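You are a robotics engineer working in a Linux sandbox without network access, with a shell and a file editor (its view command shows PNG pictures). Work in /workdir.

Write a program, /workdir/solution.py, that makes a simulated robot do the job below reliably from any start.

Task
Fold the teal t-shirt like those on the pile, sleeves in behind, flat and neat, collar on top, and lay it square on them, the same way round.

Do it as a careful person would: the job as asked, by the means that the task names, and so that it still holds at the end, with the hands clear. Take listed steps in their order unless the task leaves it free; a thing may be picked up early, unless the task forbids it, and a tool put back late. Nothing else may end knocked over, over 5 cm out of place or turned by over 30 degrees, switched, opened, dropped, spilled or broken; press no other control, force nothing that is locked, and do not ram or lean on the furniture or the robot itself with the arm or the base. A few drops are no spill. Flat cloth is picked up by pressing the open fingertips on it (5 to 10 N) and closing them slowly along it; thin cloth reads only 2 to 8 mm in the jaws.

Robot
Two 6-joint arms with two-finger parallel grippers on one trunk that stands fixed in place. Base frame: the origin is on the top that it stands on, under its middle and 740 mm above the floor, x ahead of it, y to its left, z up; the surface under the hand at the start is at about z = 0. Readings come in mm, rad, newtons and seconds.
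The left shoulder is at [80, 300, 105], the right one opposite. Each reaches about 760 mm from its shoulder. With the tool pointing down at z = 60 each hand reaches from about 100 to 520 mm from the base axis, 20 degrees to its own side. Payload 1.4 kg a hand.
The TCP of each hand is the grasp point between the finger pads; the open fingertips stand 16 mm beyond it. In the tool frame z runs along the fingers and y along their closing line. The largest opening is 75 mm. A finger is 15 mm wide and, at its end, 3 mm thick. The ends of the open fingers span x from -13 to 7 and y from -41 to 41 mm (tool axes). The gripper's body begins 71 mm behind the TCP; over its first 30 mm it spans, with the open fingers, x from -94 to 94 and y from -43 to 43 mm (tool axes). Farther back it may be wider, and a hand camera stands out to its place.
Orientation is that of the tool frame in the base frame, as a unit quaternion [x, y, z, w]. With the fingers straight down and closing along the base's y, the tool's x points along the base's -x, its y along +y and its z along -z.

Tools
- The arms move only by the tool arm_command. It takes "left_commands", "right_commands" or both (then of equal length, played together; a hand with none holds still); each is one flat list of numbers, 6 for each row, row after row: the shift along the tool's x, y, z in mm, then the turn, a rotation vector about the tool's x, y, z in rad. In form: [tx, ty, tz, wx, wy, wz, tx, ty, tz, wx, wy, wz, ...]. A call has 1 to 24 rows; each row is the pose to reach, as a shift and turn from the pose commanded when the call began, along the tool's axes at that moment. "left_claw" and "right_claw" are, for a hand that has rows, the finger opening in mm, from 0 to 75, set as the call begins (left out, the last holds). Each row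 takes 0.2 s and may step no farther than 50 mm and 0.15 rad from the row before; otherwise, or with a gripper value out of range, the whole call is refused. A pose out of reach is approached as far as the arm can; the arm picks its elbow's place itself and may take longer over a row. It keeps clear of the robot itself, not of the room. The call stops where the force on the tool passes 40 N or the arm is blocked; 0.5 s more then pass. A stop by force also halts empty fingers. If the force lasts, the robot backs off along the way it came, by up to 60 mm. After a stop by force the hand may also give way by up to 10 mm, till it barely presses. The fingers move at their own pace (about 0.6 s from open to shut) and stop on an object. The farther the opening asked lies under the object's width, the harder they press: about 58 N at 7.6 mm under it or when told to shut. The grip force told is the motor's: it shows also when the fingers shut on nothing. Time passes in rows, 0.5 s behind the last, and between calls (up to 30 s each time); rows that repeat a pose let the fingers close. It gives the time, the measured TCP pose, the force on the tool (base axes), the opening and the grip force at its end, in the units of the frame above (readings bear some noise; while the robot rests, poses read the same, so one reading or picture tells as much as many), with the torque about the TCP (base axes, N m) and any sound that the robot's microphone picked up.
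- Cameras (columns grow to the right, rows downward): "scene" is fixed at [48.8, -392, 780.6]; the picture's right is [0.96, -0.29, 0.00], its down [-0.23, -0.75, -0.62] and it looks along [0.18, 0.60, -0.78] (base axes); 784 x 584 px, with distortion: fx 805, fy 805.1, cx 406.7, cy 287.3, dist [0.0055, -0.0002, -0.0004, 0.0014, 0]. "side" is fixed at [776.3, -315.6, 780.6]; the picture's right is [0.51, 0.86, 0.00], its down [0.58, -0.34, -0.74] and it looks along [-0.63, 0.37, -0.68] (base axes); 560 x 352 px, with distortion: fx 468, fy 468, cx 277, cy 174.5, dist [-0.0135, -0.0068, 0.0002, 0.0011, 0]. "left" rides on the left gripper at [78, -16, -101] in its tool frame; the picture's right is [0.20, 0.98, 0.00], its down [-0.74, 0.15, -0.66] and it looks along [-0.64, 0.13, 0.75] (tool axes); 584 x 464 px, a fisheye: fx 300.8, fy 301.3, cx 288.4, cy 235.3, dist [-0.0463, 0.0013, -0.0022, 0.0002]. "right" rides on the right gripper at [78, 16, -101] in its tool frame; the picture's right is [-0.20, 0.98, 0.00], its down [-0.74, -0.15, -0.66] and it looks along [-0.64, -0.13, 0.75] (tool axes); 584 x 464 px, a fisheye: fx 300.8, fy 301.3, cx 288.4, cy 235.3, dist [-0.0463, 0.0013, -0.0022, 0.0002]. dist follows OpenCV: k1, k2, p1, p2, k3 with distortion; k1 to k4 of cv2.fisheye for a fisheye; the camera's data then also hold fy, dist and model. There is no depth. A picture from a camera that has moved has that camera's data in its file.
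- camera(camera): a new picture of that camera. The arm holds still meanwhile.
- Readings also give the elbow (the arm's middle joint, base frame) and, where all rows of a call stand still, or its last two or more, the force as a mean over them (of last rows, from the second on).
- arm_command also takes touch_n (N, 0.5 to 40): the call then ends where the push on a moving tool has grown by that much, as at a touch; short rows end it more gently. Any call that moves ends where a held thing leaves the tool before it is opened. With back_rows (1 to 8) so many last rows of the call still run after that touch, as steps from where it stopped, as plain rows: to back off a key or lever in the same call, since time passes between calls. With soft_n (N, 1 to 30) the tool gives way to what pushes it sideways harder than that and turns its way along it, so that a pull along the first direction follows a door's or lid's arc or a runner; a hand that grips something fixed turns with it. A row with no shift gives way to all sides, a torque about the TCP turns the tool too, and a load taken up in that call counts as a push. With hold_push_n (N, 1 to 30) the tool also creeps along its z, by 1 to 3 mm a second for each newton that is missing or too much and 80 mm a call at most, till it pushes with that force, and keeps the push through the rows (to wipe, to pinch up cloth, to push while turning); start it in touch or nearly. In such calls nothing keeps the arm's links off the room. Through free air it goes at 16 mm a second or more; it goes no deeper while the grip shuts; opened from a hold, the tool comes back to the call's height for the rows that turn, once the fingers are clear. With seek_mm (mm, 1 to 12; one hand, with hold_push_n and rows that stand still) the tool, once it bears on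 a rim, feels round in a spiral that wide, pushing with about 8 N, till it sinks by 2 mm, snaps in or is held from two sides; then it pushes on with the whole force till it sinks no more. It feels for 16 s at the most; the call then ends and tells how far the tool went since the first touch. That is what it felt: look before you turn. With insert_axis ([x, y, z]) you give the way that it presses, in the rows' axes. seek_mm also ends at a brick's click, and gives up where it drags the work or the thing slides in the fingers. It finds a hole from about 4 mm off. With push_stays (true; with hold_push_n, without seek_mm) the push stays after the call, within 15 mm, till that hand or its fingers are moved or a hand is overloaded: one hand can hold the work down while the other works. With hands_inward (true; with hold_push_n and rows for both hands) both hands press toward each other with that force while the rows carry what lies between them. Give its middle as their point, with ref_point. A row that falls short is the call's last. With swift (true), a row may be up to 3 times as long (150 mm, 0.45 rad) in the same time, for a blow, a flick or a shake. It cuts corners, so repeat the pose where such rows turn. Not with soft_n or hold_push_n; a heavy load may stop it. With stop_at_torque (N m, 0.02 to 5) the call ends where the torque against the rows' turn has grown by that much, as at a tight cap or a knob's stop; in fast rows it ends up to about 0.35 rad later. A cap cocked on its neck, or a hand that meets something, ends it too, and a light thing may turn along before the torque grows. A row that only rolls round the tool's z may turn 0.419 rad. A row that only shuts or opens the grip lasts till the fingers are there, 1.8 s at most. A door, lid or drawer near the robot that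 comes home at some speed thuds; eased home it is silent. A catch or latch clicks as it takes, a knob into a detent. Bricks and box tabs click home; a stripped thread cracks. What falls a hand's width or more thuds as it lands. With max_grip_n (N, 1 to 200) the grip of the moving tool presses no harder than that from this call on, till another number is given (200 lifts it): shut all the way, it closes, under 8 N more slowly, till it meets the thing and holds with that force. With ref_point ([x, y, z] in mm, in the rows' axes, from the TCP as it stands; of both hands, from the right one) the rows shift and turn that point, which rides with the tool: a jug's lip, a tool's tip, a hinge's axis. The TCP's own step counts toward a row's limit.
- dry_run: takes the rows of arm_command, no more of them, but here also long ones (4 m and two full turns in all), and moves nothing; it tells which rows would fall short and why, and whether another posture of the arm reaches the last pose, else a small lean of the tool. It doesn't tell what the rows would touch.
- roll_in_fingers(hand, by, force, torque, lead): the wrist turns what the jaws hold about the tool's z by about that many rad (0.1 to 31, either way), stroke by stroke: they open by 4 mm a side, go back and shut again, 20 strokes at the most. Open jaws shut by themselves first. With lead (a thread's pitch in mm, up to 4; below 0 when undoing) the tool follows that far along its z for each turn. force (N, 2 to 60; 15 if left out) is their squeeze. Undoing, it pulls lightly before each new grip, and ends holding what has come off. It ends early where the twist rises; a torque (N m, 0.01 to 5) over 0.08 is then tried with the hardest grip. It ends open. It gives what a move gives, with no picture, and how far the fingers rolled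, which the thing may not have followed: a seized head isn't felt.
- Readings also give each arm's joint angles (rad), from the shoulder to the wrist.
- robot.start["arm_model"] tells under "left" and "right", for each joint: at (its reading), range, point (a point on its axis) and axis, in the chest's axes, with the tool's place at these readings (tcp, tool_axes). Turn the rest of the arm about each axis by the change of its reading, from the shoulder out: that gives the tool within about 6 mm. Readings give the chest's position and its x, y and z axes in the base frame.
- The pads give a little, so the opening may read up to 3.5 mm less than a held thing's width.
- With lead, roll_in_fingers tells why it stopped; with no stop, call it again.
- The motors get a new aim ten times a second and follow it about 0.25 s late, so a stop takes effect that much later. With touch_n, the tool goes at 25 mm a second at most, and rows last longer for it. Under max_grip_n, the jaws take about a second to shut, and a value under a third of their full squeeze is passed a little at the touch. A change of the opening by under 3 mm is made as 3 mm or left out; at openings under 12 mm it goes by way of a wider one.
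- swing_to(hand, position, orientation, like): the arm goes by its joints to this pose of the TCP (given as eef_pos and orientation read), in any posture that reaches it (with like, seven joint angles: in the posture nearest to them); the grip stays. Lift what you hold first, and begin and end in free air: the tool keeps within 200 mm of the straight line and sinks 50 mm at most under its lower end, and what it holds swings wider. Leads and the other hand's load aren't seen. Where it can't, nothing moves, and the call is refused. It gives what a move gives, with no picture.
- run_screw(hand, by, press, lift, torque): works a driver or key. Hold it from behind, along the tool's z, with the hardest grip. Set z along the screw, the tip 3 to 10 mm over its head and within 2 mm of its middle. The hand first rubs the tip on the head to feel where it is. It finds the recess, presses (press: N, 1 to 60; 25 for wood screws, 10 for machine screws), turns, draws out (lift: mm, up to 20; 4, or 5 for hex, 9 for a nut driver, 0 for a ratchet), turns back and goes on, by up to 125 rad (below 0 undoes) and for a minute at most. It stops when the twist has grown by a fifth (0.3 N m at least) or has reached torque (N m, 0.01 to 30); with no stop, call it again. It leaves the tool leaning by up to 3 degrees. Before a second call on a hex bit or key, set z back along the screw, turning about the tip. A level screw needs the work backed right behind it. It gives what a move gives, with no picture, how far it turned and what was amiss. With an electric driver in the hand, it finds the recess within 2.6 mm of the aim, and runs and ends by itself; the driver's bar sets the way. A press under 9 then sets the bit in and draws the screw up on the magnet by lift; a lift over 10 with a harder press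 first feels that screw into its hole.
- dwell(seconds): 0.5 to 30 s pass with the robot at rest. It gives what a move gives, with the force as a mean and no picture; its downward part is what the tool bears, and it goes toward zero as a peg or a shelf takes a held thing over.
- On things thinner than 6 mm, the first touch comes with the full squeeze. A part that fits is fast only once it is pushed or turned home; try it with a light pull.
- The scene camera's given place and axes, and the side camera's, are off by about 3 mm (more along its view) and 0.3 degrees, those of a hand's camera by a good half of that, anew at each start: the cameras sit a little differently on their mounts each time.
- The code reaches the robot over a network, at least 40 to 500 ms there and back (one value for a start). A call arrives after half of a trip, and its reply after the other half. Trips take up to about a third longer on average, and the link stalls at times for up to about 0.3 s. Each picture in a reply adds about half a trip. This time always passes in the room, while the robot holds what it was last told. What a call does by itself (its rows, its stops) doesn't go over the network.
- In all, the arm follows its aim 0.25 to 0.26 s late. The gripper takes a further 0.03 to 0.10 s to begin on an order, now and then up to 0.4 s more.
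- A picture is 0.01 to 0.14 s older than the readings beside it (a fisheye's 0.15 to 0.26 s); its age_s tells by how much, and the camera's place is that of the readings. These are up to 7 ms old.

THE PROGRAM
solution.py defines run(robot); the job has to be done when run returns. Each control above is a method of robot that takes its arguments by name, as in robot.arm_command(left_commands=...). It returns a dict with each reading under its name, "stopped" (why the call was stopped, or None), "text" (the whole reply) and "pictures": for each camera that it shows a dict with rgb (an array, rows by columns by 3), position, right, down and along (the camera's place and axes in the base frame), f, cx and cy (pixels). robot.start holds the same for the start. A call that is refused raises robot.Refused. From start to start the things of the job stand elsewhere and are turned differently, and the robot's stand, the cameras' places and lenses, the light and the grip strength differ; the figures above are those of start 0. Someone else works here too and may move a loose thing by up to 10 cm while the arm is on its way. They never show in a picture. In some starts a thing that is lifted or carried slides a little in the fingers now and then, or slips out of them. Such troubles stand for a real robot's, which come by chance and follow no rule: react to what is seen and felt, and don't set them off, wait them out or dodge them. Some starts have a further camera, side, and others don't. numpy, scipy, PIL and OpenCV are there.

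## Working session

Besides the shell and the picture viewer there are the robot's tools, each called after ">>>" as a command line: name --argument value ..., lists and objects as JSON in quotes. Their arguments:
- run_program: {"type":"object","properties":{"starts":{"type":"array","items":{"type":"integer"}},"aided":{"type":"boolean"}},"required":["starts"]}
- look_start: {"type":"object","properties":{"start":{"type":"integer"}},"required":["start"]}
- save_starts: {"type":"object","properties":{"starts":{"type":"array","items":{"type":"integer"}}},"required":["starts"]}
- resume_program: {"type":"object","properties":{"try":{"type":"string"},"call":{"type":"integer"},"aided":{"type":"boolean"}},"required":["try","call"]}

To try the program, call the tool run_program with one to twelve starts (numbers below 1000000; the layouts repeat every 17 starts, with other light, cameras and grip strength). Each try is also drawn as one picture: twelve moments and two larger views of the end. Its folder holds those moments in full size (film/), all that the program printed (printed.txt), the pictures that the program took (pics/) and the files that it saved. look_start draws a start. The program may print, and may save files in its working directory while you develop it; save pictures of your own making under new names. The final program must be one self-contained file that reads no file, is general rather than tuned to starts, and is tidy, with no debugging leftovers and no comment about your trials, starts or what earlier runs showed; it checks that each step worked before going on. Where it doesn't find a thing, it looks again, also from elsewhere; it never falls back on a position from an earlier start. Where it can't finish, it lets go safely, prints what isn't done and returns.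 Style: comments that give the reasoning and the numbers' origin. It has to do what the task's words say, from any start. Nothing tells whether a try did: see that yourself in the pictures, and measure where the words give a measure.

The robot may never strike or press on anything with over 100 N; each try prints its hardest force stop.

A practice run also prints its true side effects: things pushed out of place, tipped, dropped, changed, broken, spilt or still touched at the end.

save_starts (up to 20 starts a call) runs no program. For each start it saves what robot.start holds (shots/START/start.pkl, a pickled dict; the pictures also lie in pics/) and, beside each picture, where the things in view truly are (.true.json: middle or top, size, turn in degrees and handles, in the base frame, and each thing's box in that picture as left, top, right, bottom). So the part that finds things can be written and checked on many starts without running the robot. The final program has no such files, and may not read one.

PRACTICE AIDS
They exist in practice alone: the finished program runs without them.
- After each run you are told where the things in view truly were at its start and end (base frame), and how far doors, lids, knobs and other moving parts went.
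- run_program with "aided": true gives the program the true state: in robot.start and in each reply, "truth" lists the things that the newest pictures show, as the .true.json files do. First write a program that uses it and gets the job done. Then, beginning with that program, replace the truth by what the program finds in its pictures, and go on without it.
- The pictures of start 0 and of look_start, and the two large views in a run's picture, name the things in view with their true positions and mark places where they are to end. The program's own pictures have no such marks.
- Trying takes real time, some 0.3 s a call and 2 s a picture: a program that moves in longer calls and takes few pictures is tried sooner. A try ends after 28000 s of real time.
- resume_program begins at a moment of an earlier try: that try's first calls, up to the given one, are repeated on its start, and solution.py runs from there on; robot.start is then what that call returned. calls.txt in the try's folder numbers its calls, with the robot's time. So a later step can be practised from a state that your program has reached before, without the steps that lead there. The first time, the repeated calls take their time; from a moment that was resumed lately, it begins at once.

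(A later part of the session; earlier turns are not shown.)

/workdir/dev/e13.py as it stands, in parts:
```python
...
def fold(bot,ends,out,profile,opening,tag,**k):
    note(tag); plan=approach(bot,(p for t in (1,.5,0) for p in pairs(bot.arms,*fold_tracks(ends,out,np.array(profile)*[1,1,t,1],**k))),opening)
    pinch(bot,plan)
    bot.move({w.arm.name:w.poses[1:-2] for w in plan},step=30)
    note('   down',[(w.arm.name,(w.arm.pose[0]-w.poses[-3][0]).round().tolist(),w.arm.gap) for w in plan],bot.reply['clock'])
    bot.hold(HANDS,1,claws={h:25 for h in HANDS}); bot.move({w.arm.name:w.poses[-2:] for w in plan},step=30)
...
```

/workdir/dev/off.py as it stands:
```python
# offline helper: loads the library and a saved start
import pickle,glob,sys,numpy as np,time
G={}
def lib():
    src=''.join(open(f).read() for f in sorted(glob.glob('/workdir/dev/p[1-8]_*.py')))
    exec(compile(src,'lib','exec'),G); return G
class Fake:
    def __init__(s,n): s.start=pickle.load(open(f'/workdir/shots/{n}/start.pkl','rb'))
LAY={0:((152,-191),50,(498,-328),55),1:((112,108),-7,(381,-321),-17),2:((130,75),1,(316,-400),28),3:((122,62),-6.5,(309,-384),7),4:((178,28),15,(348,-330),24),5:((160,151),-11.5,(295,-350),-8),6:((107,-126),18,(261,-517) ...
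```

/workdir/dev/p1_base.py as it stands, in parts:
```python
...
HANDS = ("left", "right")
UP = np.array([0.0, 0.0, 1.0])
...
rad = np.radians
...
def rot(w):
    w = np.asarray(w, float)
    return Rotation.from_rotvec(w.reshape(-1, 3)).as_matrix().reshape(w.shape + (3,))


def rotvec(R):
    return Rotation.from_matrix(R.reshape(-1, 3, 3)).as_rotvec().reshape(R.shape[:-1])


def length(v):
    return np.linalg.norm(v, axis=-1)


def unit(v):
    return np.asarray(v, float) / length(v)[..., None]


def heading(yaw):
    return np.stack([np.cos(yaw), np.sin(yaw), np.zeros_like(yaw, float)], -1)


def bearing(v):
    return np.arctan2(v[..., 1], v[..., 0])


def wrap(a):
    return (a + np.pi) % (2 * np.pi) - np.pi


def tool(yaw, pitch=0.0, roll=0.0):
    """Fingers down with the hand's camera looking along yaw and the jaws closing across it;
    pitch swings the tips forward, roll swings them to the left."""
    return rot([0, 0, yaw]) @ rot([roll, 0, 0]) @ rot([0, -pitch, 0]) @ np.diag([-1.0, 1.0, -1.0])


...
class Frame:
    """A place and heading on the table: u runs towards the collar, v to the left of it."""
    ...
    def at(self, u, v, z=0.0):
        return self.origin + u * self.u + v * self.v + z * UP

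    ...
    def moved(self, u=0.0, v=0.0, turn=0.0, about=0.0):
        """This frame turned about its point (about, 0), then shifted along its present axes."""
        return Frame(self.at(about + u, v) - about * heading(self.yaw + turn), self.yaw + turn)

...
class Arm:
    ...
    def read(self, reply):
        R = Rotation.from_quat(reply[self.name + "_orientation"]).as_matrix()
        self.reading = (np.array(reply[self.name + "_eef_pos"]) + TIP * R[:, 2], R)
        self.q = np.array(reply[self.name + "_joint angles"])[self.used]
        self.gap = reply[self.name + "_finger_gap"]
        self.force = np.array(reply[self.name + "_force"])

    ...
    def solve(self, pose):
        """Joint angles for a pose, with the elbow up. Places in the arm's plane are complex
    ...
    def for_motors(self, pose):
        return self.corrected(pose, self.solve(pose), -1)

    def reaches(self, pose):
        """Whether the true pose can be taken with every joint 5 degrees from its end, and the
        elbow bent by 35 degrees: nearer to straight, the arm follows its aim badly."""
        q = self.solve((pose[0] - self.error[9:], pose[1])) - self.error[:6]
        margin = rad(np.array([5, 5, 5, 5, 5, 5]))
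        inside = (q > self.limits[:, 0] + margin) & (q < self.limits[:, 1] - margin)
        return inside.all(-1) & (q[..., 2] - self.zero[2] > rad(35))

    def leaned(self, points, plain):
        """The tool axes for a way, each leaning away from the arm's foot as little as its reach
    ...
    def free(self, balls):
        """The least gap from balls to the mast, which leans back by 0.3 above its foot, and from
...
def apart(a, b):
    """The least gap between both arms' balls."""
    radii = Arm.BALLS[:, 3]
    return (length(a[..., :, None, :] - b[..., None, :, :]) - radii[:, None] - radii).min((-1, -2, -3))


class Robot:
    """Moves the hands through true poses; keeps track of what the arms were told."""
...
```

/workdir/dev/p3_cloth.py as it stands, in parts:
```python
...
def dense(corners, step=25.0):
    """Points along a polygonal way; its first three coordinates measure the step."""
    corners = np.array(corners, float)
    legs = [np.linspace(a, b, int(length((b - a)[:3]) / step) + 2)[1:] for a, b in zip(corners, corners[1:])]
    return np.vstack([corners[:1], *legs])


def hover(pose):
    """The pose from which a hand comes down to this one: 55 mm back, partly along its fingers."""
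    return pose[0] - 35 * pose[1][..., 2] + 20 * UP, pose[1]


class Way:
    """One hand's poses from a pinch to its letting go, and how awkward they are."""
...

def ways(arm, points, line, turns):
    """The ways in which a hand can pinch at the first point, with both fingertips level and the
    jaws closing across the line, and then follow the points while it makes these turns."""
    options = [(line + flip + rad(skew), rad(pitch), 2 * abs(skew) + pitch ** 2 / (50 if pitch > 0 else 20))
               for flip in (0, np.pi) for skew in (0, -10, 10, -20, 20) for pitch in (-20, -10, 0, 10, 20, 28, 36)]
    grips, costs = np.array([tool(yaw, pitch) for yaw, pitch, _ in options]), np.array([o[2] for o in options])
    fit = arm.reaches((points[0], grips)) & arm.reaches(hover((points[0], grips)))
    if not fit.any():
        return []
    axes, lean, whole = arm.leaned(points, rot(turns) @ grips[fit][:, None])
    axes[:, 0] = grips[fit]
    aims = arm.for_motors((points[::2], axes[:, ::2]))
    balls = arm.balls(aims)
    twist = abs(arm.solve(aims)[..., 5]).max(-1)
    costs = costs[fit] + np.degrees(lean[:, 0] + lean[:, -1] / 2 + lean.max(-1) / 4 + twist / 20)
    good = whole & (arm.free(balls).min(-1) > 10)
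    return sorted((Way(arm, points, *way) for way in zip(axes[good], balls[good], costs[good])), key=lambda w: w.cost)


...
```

View /workdir/dev/v.png

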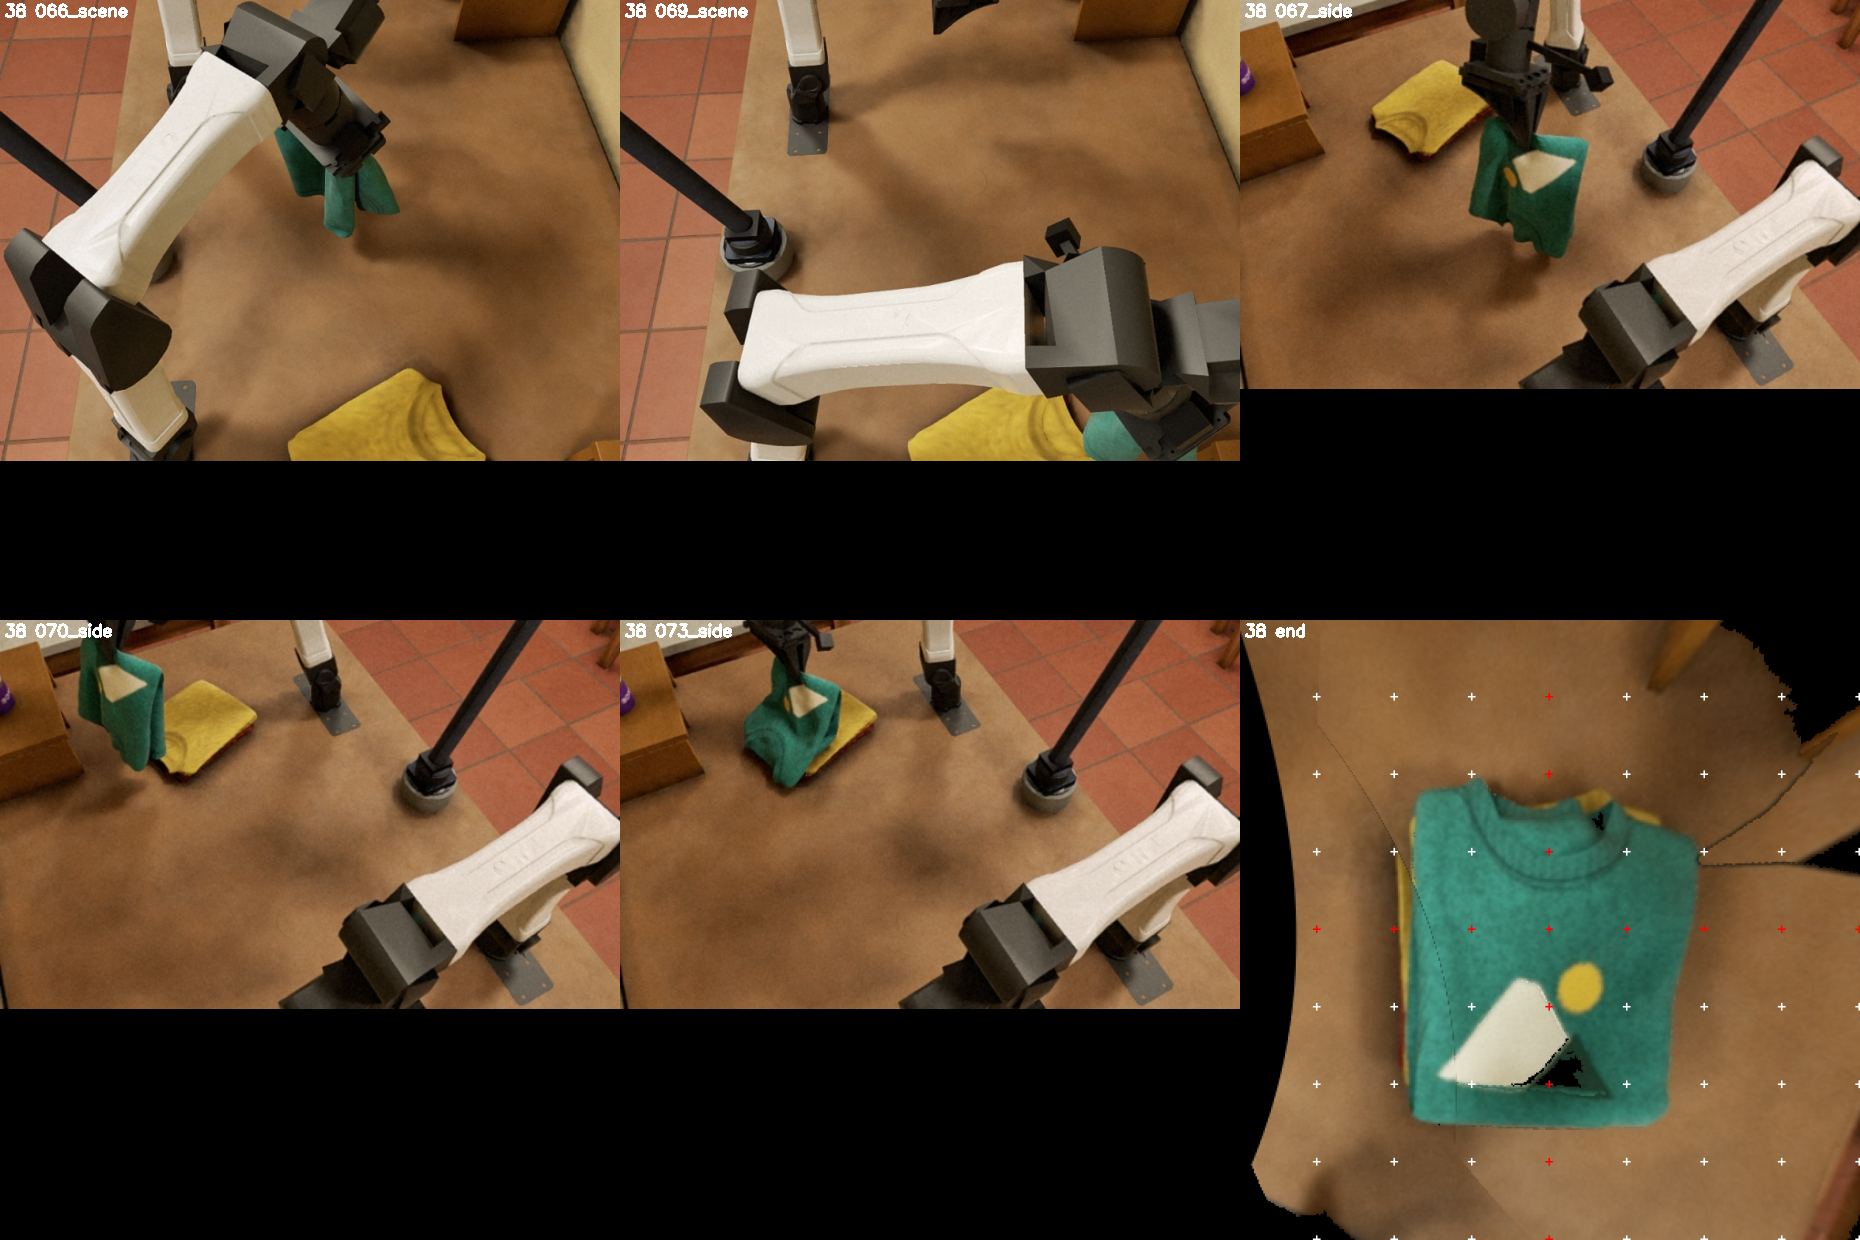

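```bash
cd /workdir/dev; python3 - <<'E'
s=open('p3_cloth.py').read()
i=s.index('def ways(')
s=s[:i]+'''def ways(arm, points, line, turns, roll=0.0):
    """The ways in which a hand can pinch at the first point, with the jaws closing across the
    line, and then follow the points while it makes these turns. Roll is a turn of the tool about
    that line; without it both fingertips are level."""
    options = [(line + flip + rad(skew), rad(pitch), 2 * abs(skew) + pitch ** 2 / (50 if pitch > 0 else 20))
               for flip in (0, np.pi) for skew in (0, -10, 10, -20, 20) for pitch in (-20, -10, 0, 10, 20, 28, 36, 44)]
    grips = rot(roll * heading(line)) @ np.array([tool(yaw, pitch) for yaw, pitch, _ in options])
    costs = np.array([o[2] for o in options])
    fit = arm.reaches((points[0], grips)) & arm.reaches(hover((points[0], grips)))
    if not fit.any():
        return []
    axes, lean, whole = arm.leaned(points, rot(turns) @ grips[fit][:, None])
    axes[:, 0] = grips[fit]
    aims = arm.for_motors((points[::2], axes[:, ::2]))
    balls = arm.balls(aims)
    twist = abs(arm.solve(aims)[..., 5]).max(-1)
    costs = costs[fit] + np.degrees(lean[:, 0] + lean[:, -1] / 2 + lean.max(-1) / 4 + twist / 20)
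    good = whole & (arm.free(balls).min(-1) > 10)
    return sorted((Way(arm, points, *way) for way in zip(axes[good], balls[good], costs[good])), key=lambda w: w.cost)


def pairs(arms, tracks, line, turns, rolls=(0, 0), gap=20):
    """Ways for both hands along two tracks that keep the arms apart, the least awkward first."""
    both = []
    for hands in (HANDS, HANDS[::-1]):
        first = ways(arms[hands[0]], tracks[0], line, turns, rolls[0])
        second = ways(arms[hands[1]], tracks[1], line, turns, rolls[1]) if first else []
        both += [(a, b) for a in first for b in second]
    for a, b in sorted(both, key=lambda pair: pair[0].cost + pair[1].cost):
        if apart(a.balls[0], b.balls[0]) > gap and apart(a.balls, b.balls).min() > gap:
            yield a, b


def fold_tracks(ends, out, profile, spread=0.0, shift=0 * UP, turn=0.0, scale=1.0):
    """The fingertips' tracks and the tools' turns for a fold. The profile's rows give, for the
    middle between the pinches: its way towards the flap's side (out), its height, the tools'
    tilt in degrees, and its share of the shift and turn to the fold's new place."""
    middle, half = (ends[0] + ends[1]) / 2 * [1, 1, 0], (ends[1] - ends[0]) / 2
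    far = length(shift) + abs(turn) * 200 + 1e-3
    way = dense([(s, share * far, z, tilt, min(k // 2, 1)) for k, (s, z, tilt, share) in enumerate(profile)], 28)
    s, share, z, tilt, taut = way.T[..., None]
    spin = rot(share / far * turn * UP)
    less = (1 - scale) * (np.minimum(s, 0) * out + np.maximum(z - 28, 0) * UP)
    near = s * out + z * UP - less + half - np.sqrt((2 * length(half) + 2 * spread * taut) ** 2 - length(less)[:, None] ** 2) * unit(half) + spread * taut * unit(half)
    tracks = [middle + share / far * shift + (spin @ p[..., None])[..., 0] for p in (near, s * out + z * UP + half + spread * taut * unit(half))]
    turns = rotvec(spin @ rot(rad(tilt) * np.cross(UP, out)))
    back = rot(turns[-1]) @ UP
    tracks = [np.vstack([t, t[-1] + 15 * back, t[-1] + 40 * back + 15 * UP]) for t in tracks]
    return tracks, bearing(half), np.vstack([turns, turns[-1], turns[-1]])
'''
open('p3_cloth.py','w').write(s)
E
cat > t8.py <<'E'
from off import *
globals().update(lib())
def under(z,H,inward,end,z0,tilt,back=None):
    back=inward if back is None else back
    return [(0,z,0,0),(0,28,0,0),(-inward,H,0,0),(-back,H,0,1),(-back+35,H-25,0,1),(end-15,z0+15,tilt*.9,1),(end,z0,tilt,1)]
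def d(p):
    if p is None: return 'NONE'.ljust(34)
    g=apart(p[0].balls,p[1].balls).min() if len(p)>1 else 0
    return (' '.join('%s%d/%d'%(w.arm.name[0],w.cost,np.degrees(np.arccos(min(1,-w.poses[0][1][2,2])))) for w in p)+' g%d'%g).ljust(22)
for n in range(17):
    bot=Robot(Fake(n)); A=bot.arms; L=LAY[n]; f=Frame(L[0],rad(L[1])); o='%2d %4d '%(n,L[1])
    for s in (-1,1):
        o+=d(next(pairs(A,*fold_tracks([f.at(50,s*84),f.at(385,s*82)],s*f.v,under(3,150,165,-5,8,0),scale=.65),gap=30),None))
    T,line,turns=fold_tracks([f.at(203,66),f.at(203,-66)],-f.u,under(5,180,60,0,14,30,180),spread=3)
    o+=' H1 '+d(next(pairs(A,T,line,turns,gap=25),None))
    T,line,turns=fold_tracks([f.at(215,70),f.at(215,-70)],-f.u,under(5,185,60,0,22,0,180),spread=3)
    o+=' H2 '+d(next(pairs(A,T,f.yaw,turns,(-rad(10),rad(10)),gap=25),None))
    print(o,flush=True)
E
time python3 t8.py
```

```text
 0   50 r0/0 l24/20 g36       r0/0 l8/0 g65          H1 l17/27 r14/9 g30       H2 l4/9 r11/14 g51       
 1   -7 l2/0 r24/20 g31       NONE                               H1 l16/20 r16/20 g32      H2 l8/10 r10/10 g68      
 2    1 r4/0 l21/27 g35       NONE                               H1 l16/20 r24/27 g55      H2 l8/9 r11/14 g77       
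 3   -6 l3/0 r19/20 g45       l2/0 r64/44 g49        H1 l15/9 r22/27 g26       H2 l9/14 r9/10 g63       
 4   15 r3/0 l32/36 g64       r28/36 l17/20 g37      H1 l15/20 r21/20 g31      H2 l8/14 r15/14 g72      
 5  -11 l10/20 r41/36 g59     NONE                               H1 l13/9 r23/28 g37       H2 l9/14 r11/9 g77       
 6   18 r22/0 l80/43 g51      r2/0 l13/10 g80        H1 l13/20 r18/20 g34      H2 l7/9 r8/14 g65        
 7   57 r0/0 l5/9 g70         r0/0 l7/0 g63          H1 l27/36 r18/0 g25       H2 l5/9 r20/22 g50       
 8    2 r4/0 l31/36 g43       NONE                               H1 l17/20 r19/20 g33      H2 l9/14 r14/14 g73      
 9   18 r3/0 l28/36 g77       r2/0 l16/20 g34        H1 l13/20 r22/20 g28      H2 l7/14 r13/14 g67      
10   11 r2/0 l28/36 g81       r3/0 l11/10 g35        H1 l20/27 r18/20 g48      H2 l7/14 r10/14 g56      
11   17 r2/0 l32/36 g74       r10/20 l11/10 g40      H1 l13/20 r22/20 g29      H2 l7/9 r13/14 g71       
12   56 r1/0 l5/0 g82         r5/9 l7/0 g39          H1 l17/27 r14/9 g30       H2 l5/10 r11/10 g62      
13   40 r1/0 l11/20 g56       r1/0 l8/0 g66          H1 l10/20 r24/20 g33      H2 l4/10 r18/14 g70      
14  -20 l3/10 r32/28 g52      NONE                               H1 l13/9 r22/27 g33       H2 l11/14 r10/10 g80     
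15  -19 l2/0 r24/20 g40       NONE                               H1 l19/20 r14/20 g38      H2 l10/9 r9/14 g67       
16  -12 l2/0 r17/20 g39       l2/0 r45/43 g49        H1 l20/20 r15/20 g28      H2 l12/14 r8/14 g66      
real	0m10.573s
user	0m10.143s
sys	0m0.529s
```

```bash
cd /workdir/dev; cat > t9.py <<'E'
from off import *
globals().update(lib())
def carry_track(g,pile,depth=20,Z=270):
    turn=wrap(pile.yaw-g.yaw)
    C=[np.r_[g.at(depth,0,10),0],np.r_[g.at(depth,0,35),0],np.r_[g.at(depth+30,0,130),0],np.r_[g.at(depth+90,0,220),0],np.r_[g.at(depth+90,0,Z),0],
       np.r_[pile.at(120,0,Z),turn],np.r_[pile.at(118,0,250),turn],np.r_[pile.at(-72,0,72),turn],np.r_[pile.at(-90,0,60),turn]]
    W=dense(C,40); return W[:,:3],g.yaw-np.pi/2,W[:,3:]*UP
for n in range(17):
    bot=Robot(Fake(n)); A=bot.arms; L=LAY[n]; pile=Frame(L[2],rad(L[3])); o='%2d %4d %4d '%(n,L[1],L[3])
    for p in [(330,0),(330,-80),(260,-40),(260,-110)]:
        o+=' |'
        for y in (-20,-10,0,10,20,30,45,60):
            w=ways(A['right'],*carry_track(Frame(p,rad(y)),pile),rad(12))
            o+='%4s'%(int(w[0].cost) if w else '-')
    print(o,flush=True)
E
time python3 t9.py
```

```text
 0   50   55  |   -   -  66  46  25  15  14  14 |   -  66  46  25  15  15  14  13 |   -   -  67  47  25  15  14  14 |   -  67  46  25  15  15  14  14
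 1   -7  -17  |  12  12  12  12  12  12  11  12 |  10   9   9   9   9   9  10  10 |   9   9   9   9   9   9   9   9 |   9   9   9   9   9   9   9   9
 2    1   28  |   -   -  57  37  17  12  11  11 |   -  57  37  17  11  10   9   9 |   -   -  58  38  18  11  10   9 |   -  58  37  17  11  10  10   9
 3   -6    7  |  34  34  20  20  16  12  11  11 |  19  19  17  16   9  10   9   9 |  19  19  17  17  16   9   8   8 |  17  17  16  16   9   9   8   8
 4   15   24  |  54  54  54  36  16  12  11  11 |  34  34  35  16   9  10   9   9 |  39  39  33  33  16   9   8   8 |  33  33  33  16   9   9   8   8
 5  -11   -8  |  13  13  13  13  13  12  11  11 |  11  11  10  10   9  10  10   9 |  10  10  10  10  10   9   8   8 |  10  10   8   8   8   8   8   8
 6   18  -26  |  14  14  14  14  14  12  11  11 |  13  11  11  11   9  10  10   9 |  11  11  11  11  11   9   9   8 |  11  11  10  10   9   9   8   8
 7   57   74  |   -   -  63  43  23  12  11  11 |   -  63  43  23  12  12  11  10 |   -   -  64  44  24  12  11  11 |   -  64  43  23  12  12  11  11
 8    2   22  |   -   -  57  37  17  12  11  11 |  59  57  37  17  11  10   9   9 |  59  59  58  38  18  11  10   9 |  56  56  37  17  11  10  10   9
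 9   18  -10  |  13  13  13  13  13  12  11  11 |  11  10  10  10   9  10   9   9 |  10  10  10  10  10   9   8   8 |  10  10   8   8   8   8   8   8
10   11  -28  |  12  12  12  12  12  12  11  11 |  10   9   9   9   9   9  10   9 |   9   9   9   9   9   9   8   8 |   9   9   8   8   8   8   8   8
11   17   14  |   -   -  57  37  16  12  11  11 |  59  57  37  16   9  10   9   9 |  59  59  58  38  16   9   8   8 |  56  55  37  16   9   9   8   8
12   56   66  |   -   -  60  40  19  12  11  11 |   -  60  40  19  12  12  11  10 |   -   -  61  41  19  12  11  11 |   -  61  40  19  12  12  11  11
13   40   77  |   -   -  68  48  28  14  14  13 |   -  68  48  28  14  14  13  13 |   -   -  68  48  28  17  14  13 |   -  68  48  28  17  14  13  13
14  -20   -8  |  13  13  13  13  13  12  11  11 |  11  10  10  10   9  10  10   9 |  10  10  10  10  10   9   8   8 |  10  10   8   8   8   8   8   8
15  -19   25  |   -   -   -  54  32  31  52  52 |  59  59  59  32  32  50  49  50 |  59  59  59  59  59  58  29  49 |  59  55  54  58  56  29  29  48
16  -12    5  |  54  54  54  37  16  12  11  11 |  39  39  35  16  11  10   9   9 |  39  39  39  34  16  11  10   9 |  36  34  34  16  11  10  10   9
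real	0m31.205s
user	0m30.437s
sys	0m0.895s
```

```bash
cd /workdir/dev; cat > t10.py <<'E'
from off import *
globals().update(lib())
def under(z,H,inward,end,z0,tilt,back=None):
    back=inward if back is None else back
    return [(0,z,0,0),(0,28,0,0),(-inward,H,0,0),(-back,H,0,0),(-back+35,H-25,0,.15),(end-15,z0+15,tilt*.9,.9),(end,z0,tilt,1)]
def d(p):
    if p is None: return '-'.ljust(11)
    g=apart(p[0].balls,p[1].balls).min()
    return ('%s%d,%d/%d'%(p[0].arm.name[0],p[0].cost,p[1].cost,g)).ljust(11)
def side(A,f,s,g,uh=50,us=385):
    m=(uh+us)/2
    return d(next(pairs(A,*fold_tracks([f.at(uh,s*84),f.at(us,s*82)],s*f.v,under(3,150,165,-5,8,0),shift=g.at(m,s*83)-f.at(m,s*83),turn=g.yaw-f.yaw,scale=.65),gap=35),None))
for n in map(int,sys.argv[1:]):
    bot=Robot(Fake(n)); A=bot.arms; L=LAY[n]; f=Frame(L[0],rad(L[1])); print(n,L[:2])
    for s in (-1,1):
      if s==1 and n!=6: continue
      for t in (-10,0,10):
        o='  %2d %3d: '%(s,t)
        for dd in (0,40,80,120,160):
            g=f.moved(0,s*dd,rad(t),about=217); o+=side(A,f,s,g)+side(A,g,-s,g)+'|'
        print(o,flush=True)
E
time python3 t10.py 1 2 3 4 5 6 8 14 15 16
```

```text
1 ((112, 108), -7)
  -1 -10: l10,21/103 -          |l10,21/103 l2,65/45   |l13,21/90  l2,41/54   |l13,21/71  l2,28/78   |l10,21/60  l2,14/76   |
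  -1   0: l10,24/104 -          |l10,21/103 l2,65/51   |l10,21/76  l2,41/63   |l10,21/45  l3,28/79   |r8,49/35   l4,17/66   |
  -1  10: l10,27/78  r64,59/36  |l10,24/61  r24,11/43  |r11,32/35  r5,17/39   |r5,45/35   r3,17/37   |r5,56/40   l9,17/43   |
2 ((130, 75), 1)
  -1 -10: l5,26/56   -          |l5,26/56   l2,84/45   |l5,26/56   l2,45/54   |l10,26/38  l2,32/67   |r6,45/37   l4,27/70   |
  -1   0: r4,21/35   -          |r4,26/35   l2,84/53   |r4,31/35   r24,20/41  |r4,35/35   r5,25/45   |r6,46/42   l4,27/45   |
  -1  10: r4,22/35   r25,11/40  |r4,26/35   r2,22/39   |r4,31/35   r2,17/48   |r4,36/35   r2,22/43   |r4,40/35   r4,27/48   |
3 ((122, 62), -6.5)
  -1 -10: l3,19/45   l2,65/43   |l3,19/45   l2,45/52   |l3,19/45   l2,28/77   |l3,19/35   l2,17/73   |l27,25/35  l4,10/63   |
  -1   0: l3,19/45   l2,64/49   |l3,19/45   l2,40/58   |l3,25/37   l2,28/73   |l7,25/35   l4,17/59   |r5,58/38   l10,9/41   |
  -1  10: l10,22/48  r45,15/46  |r5,32/45   r5,17/41   |r5,37/45   r3,22/38   |r5,54/40   l9,17/37   |r27,50/36  r5,31/45   |
4 ((178, 28), 15)
  -1 -10: r3,32/49   r81,17/37  |r3,36/48   r61,24/37  |r4,41/41   r42,29/41  |r4,45/39   r29,39/40  |r4,54/41   r18,49/36  |
  -1   0: r3,32/64   r28,17/37  |r4,37/66   r18,17/42  |r4,41/53   r10,26/49  |r4,46/52   r10,31/62  |r4,55/58   r10,41/53  |
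  -1  10: r3,32/66   r2,11/41   |r3,37/39   r1,18/54   |r3,42/38   r1,19/43   |r3,46/45   r3,27/50   |r3,55/42   r3,42/40   |
5 ((160, 151), -11.5)
  -1 -10: l10,39/59  -          |l10,39/59  -          |l10,38/59  l1,80/47   |l4,48/41   l1,45/47   |l4,48/41   l2,28/72   |
  -1   0: l10,41/59  -          |l10,38/59  -          |l4,48/41   l2,84/43   |l4,48/41   l2,45/53   |l5,48/41   l2,28/75   |
  -1  10: l11,41/57  -          |l11,38/50  -          |l11,50/41  l2,84/50   |l11,50/37  l3,40/50   |r47,84/40  r5,25/42   |
6 ((107, -126), 18)
  -1 -10: r22,80/51  r3,19/52   |r22,89/40  r5,27/55   |-          r11,42/64  |-          l69,16/41  |-          l72,16/35  |
  -1   0: r22,80/51  r2,13/80   |-          r2,21/51   |-          r1,32/37   |-          r42,63/47  |-          l88,67/39  |
  -1  10: r47,80/42  r2,12/62   |-          r1,15/62   |-          r26,19/39  |-          r64,59/38  |-          -          |
   1 -10: r3,16/72   r2,65/51   |r8,13/44   r2,41/67   |r8,13/36   r3,28/88   |r28,18/45  r3,14/60   |l31,56/37  r8,8/61    |
   1   0: r2,13/80   r22,80/51  |r7,13/44   r2,46/54   |r7,13/44   r2,22/73   |r7,13/43   r2,10/78   |r33,13/50  r2,4/58    |
   1  10: r2,13/80   r42,81/38  |r2,13/80   r6,48/40   |r7,13/44   r1,18/63   |r46,13/38  r2,10/66   |r7,18/36   r2,4/80    |
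8 ((165, 82), 2)
  -1 -10: l19,41/39  -          |r25,31/36  -          |l19,38/39  l2,84/42   |l25,38/44  l2,45/43   |r11,73/35  l4,40/46   |
  -1   0: r4,31/43   -          |r4,32/44   r81,20/44  |r4,36/40   r10,71/35  |r6,60/36   r12,29/43  |r6,65/36   l4,31/35   |
  -1  10: r4,32/44   r61,15/46  |r4,36/44   r29,17/46  |r4,37/36   r4,25/40   |r6,54/37   r4,27/37   |r6,59/40   r10,31/68  |
14 ((174, 164), -20)
  -1 -10: l3,29/52   -          |l3,29/52   -          |l3,29/52   l1,65/46   |l4,29/52   l1,41/43   |l23,29/52  l1,18/61   |
  -1   0: l3,32/52   -          |l4,29/52   -          |l4,29/52   l1,65/42   |l24,29/52  l2,41/49   |l25,29/53  l2,22/69   |
  -1  10: l4,32/52   -          |l4,29/52   -          |l4,29/48   l2,64/45   |l5,29/42   l2,40/58   |l5,57/41   l2,22/70   |
15 ((159, 132), -19)
  -1 -10: l2,21/40   -          |l2,21/40   l1,65/47   |l2,21/40   l1,41/43   |l2,21/40   l1,23/61   |l2,21/40   l1,10/63   |
  -1   0: l2,24/40   -          |l2,21/40   l1,65/42   |l2,21/40   l2,41/49   |l2,21/40   l2,22/69   |l5,36/35   l2,14/73   |
  -1  10: l2,24/40   -          |l2,21/40   l2,64/45   |l5,27/41   l2,40/58   |l5,36/37   l2,28/78   |l33,39/37  l4,14/51   |
16 ((156, 22), -12)
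  -1 -10: l2,17/39   l1,60/40   |l2,17/39   l1,32/71   |l2,17/39   l3,18/72   |l11,32/35  l3,14/68   |l16,32/35  l5,9/60    |
  -1   0: l2,17/39   l2,45/49   |l2,23/35   l4,32/69   |l27,23/36  l4,22/63   |l12,52/35  l5,14/43   |l26,70/36  l7,9/37    |
  -1  10: l5,63/35   l2,45/45   |r24,69/40  r5,29/40   |r24,73/40  l4,27/46   |l26,70/36  l6,27/38   |l30,70/36  l34,16/38  |
real	0m54.350s
user	0m52.684s
sys	0m1.870s
```

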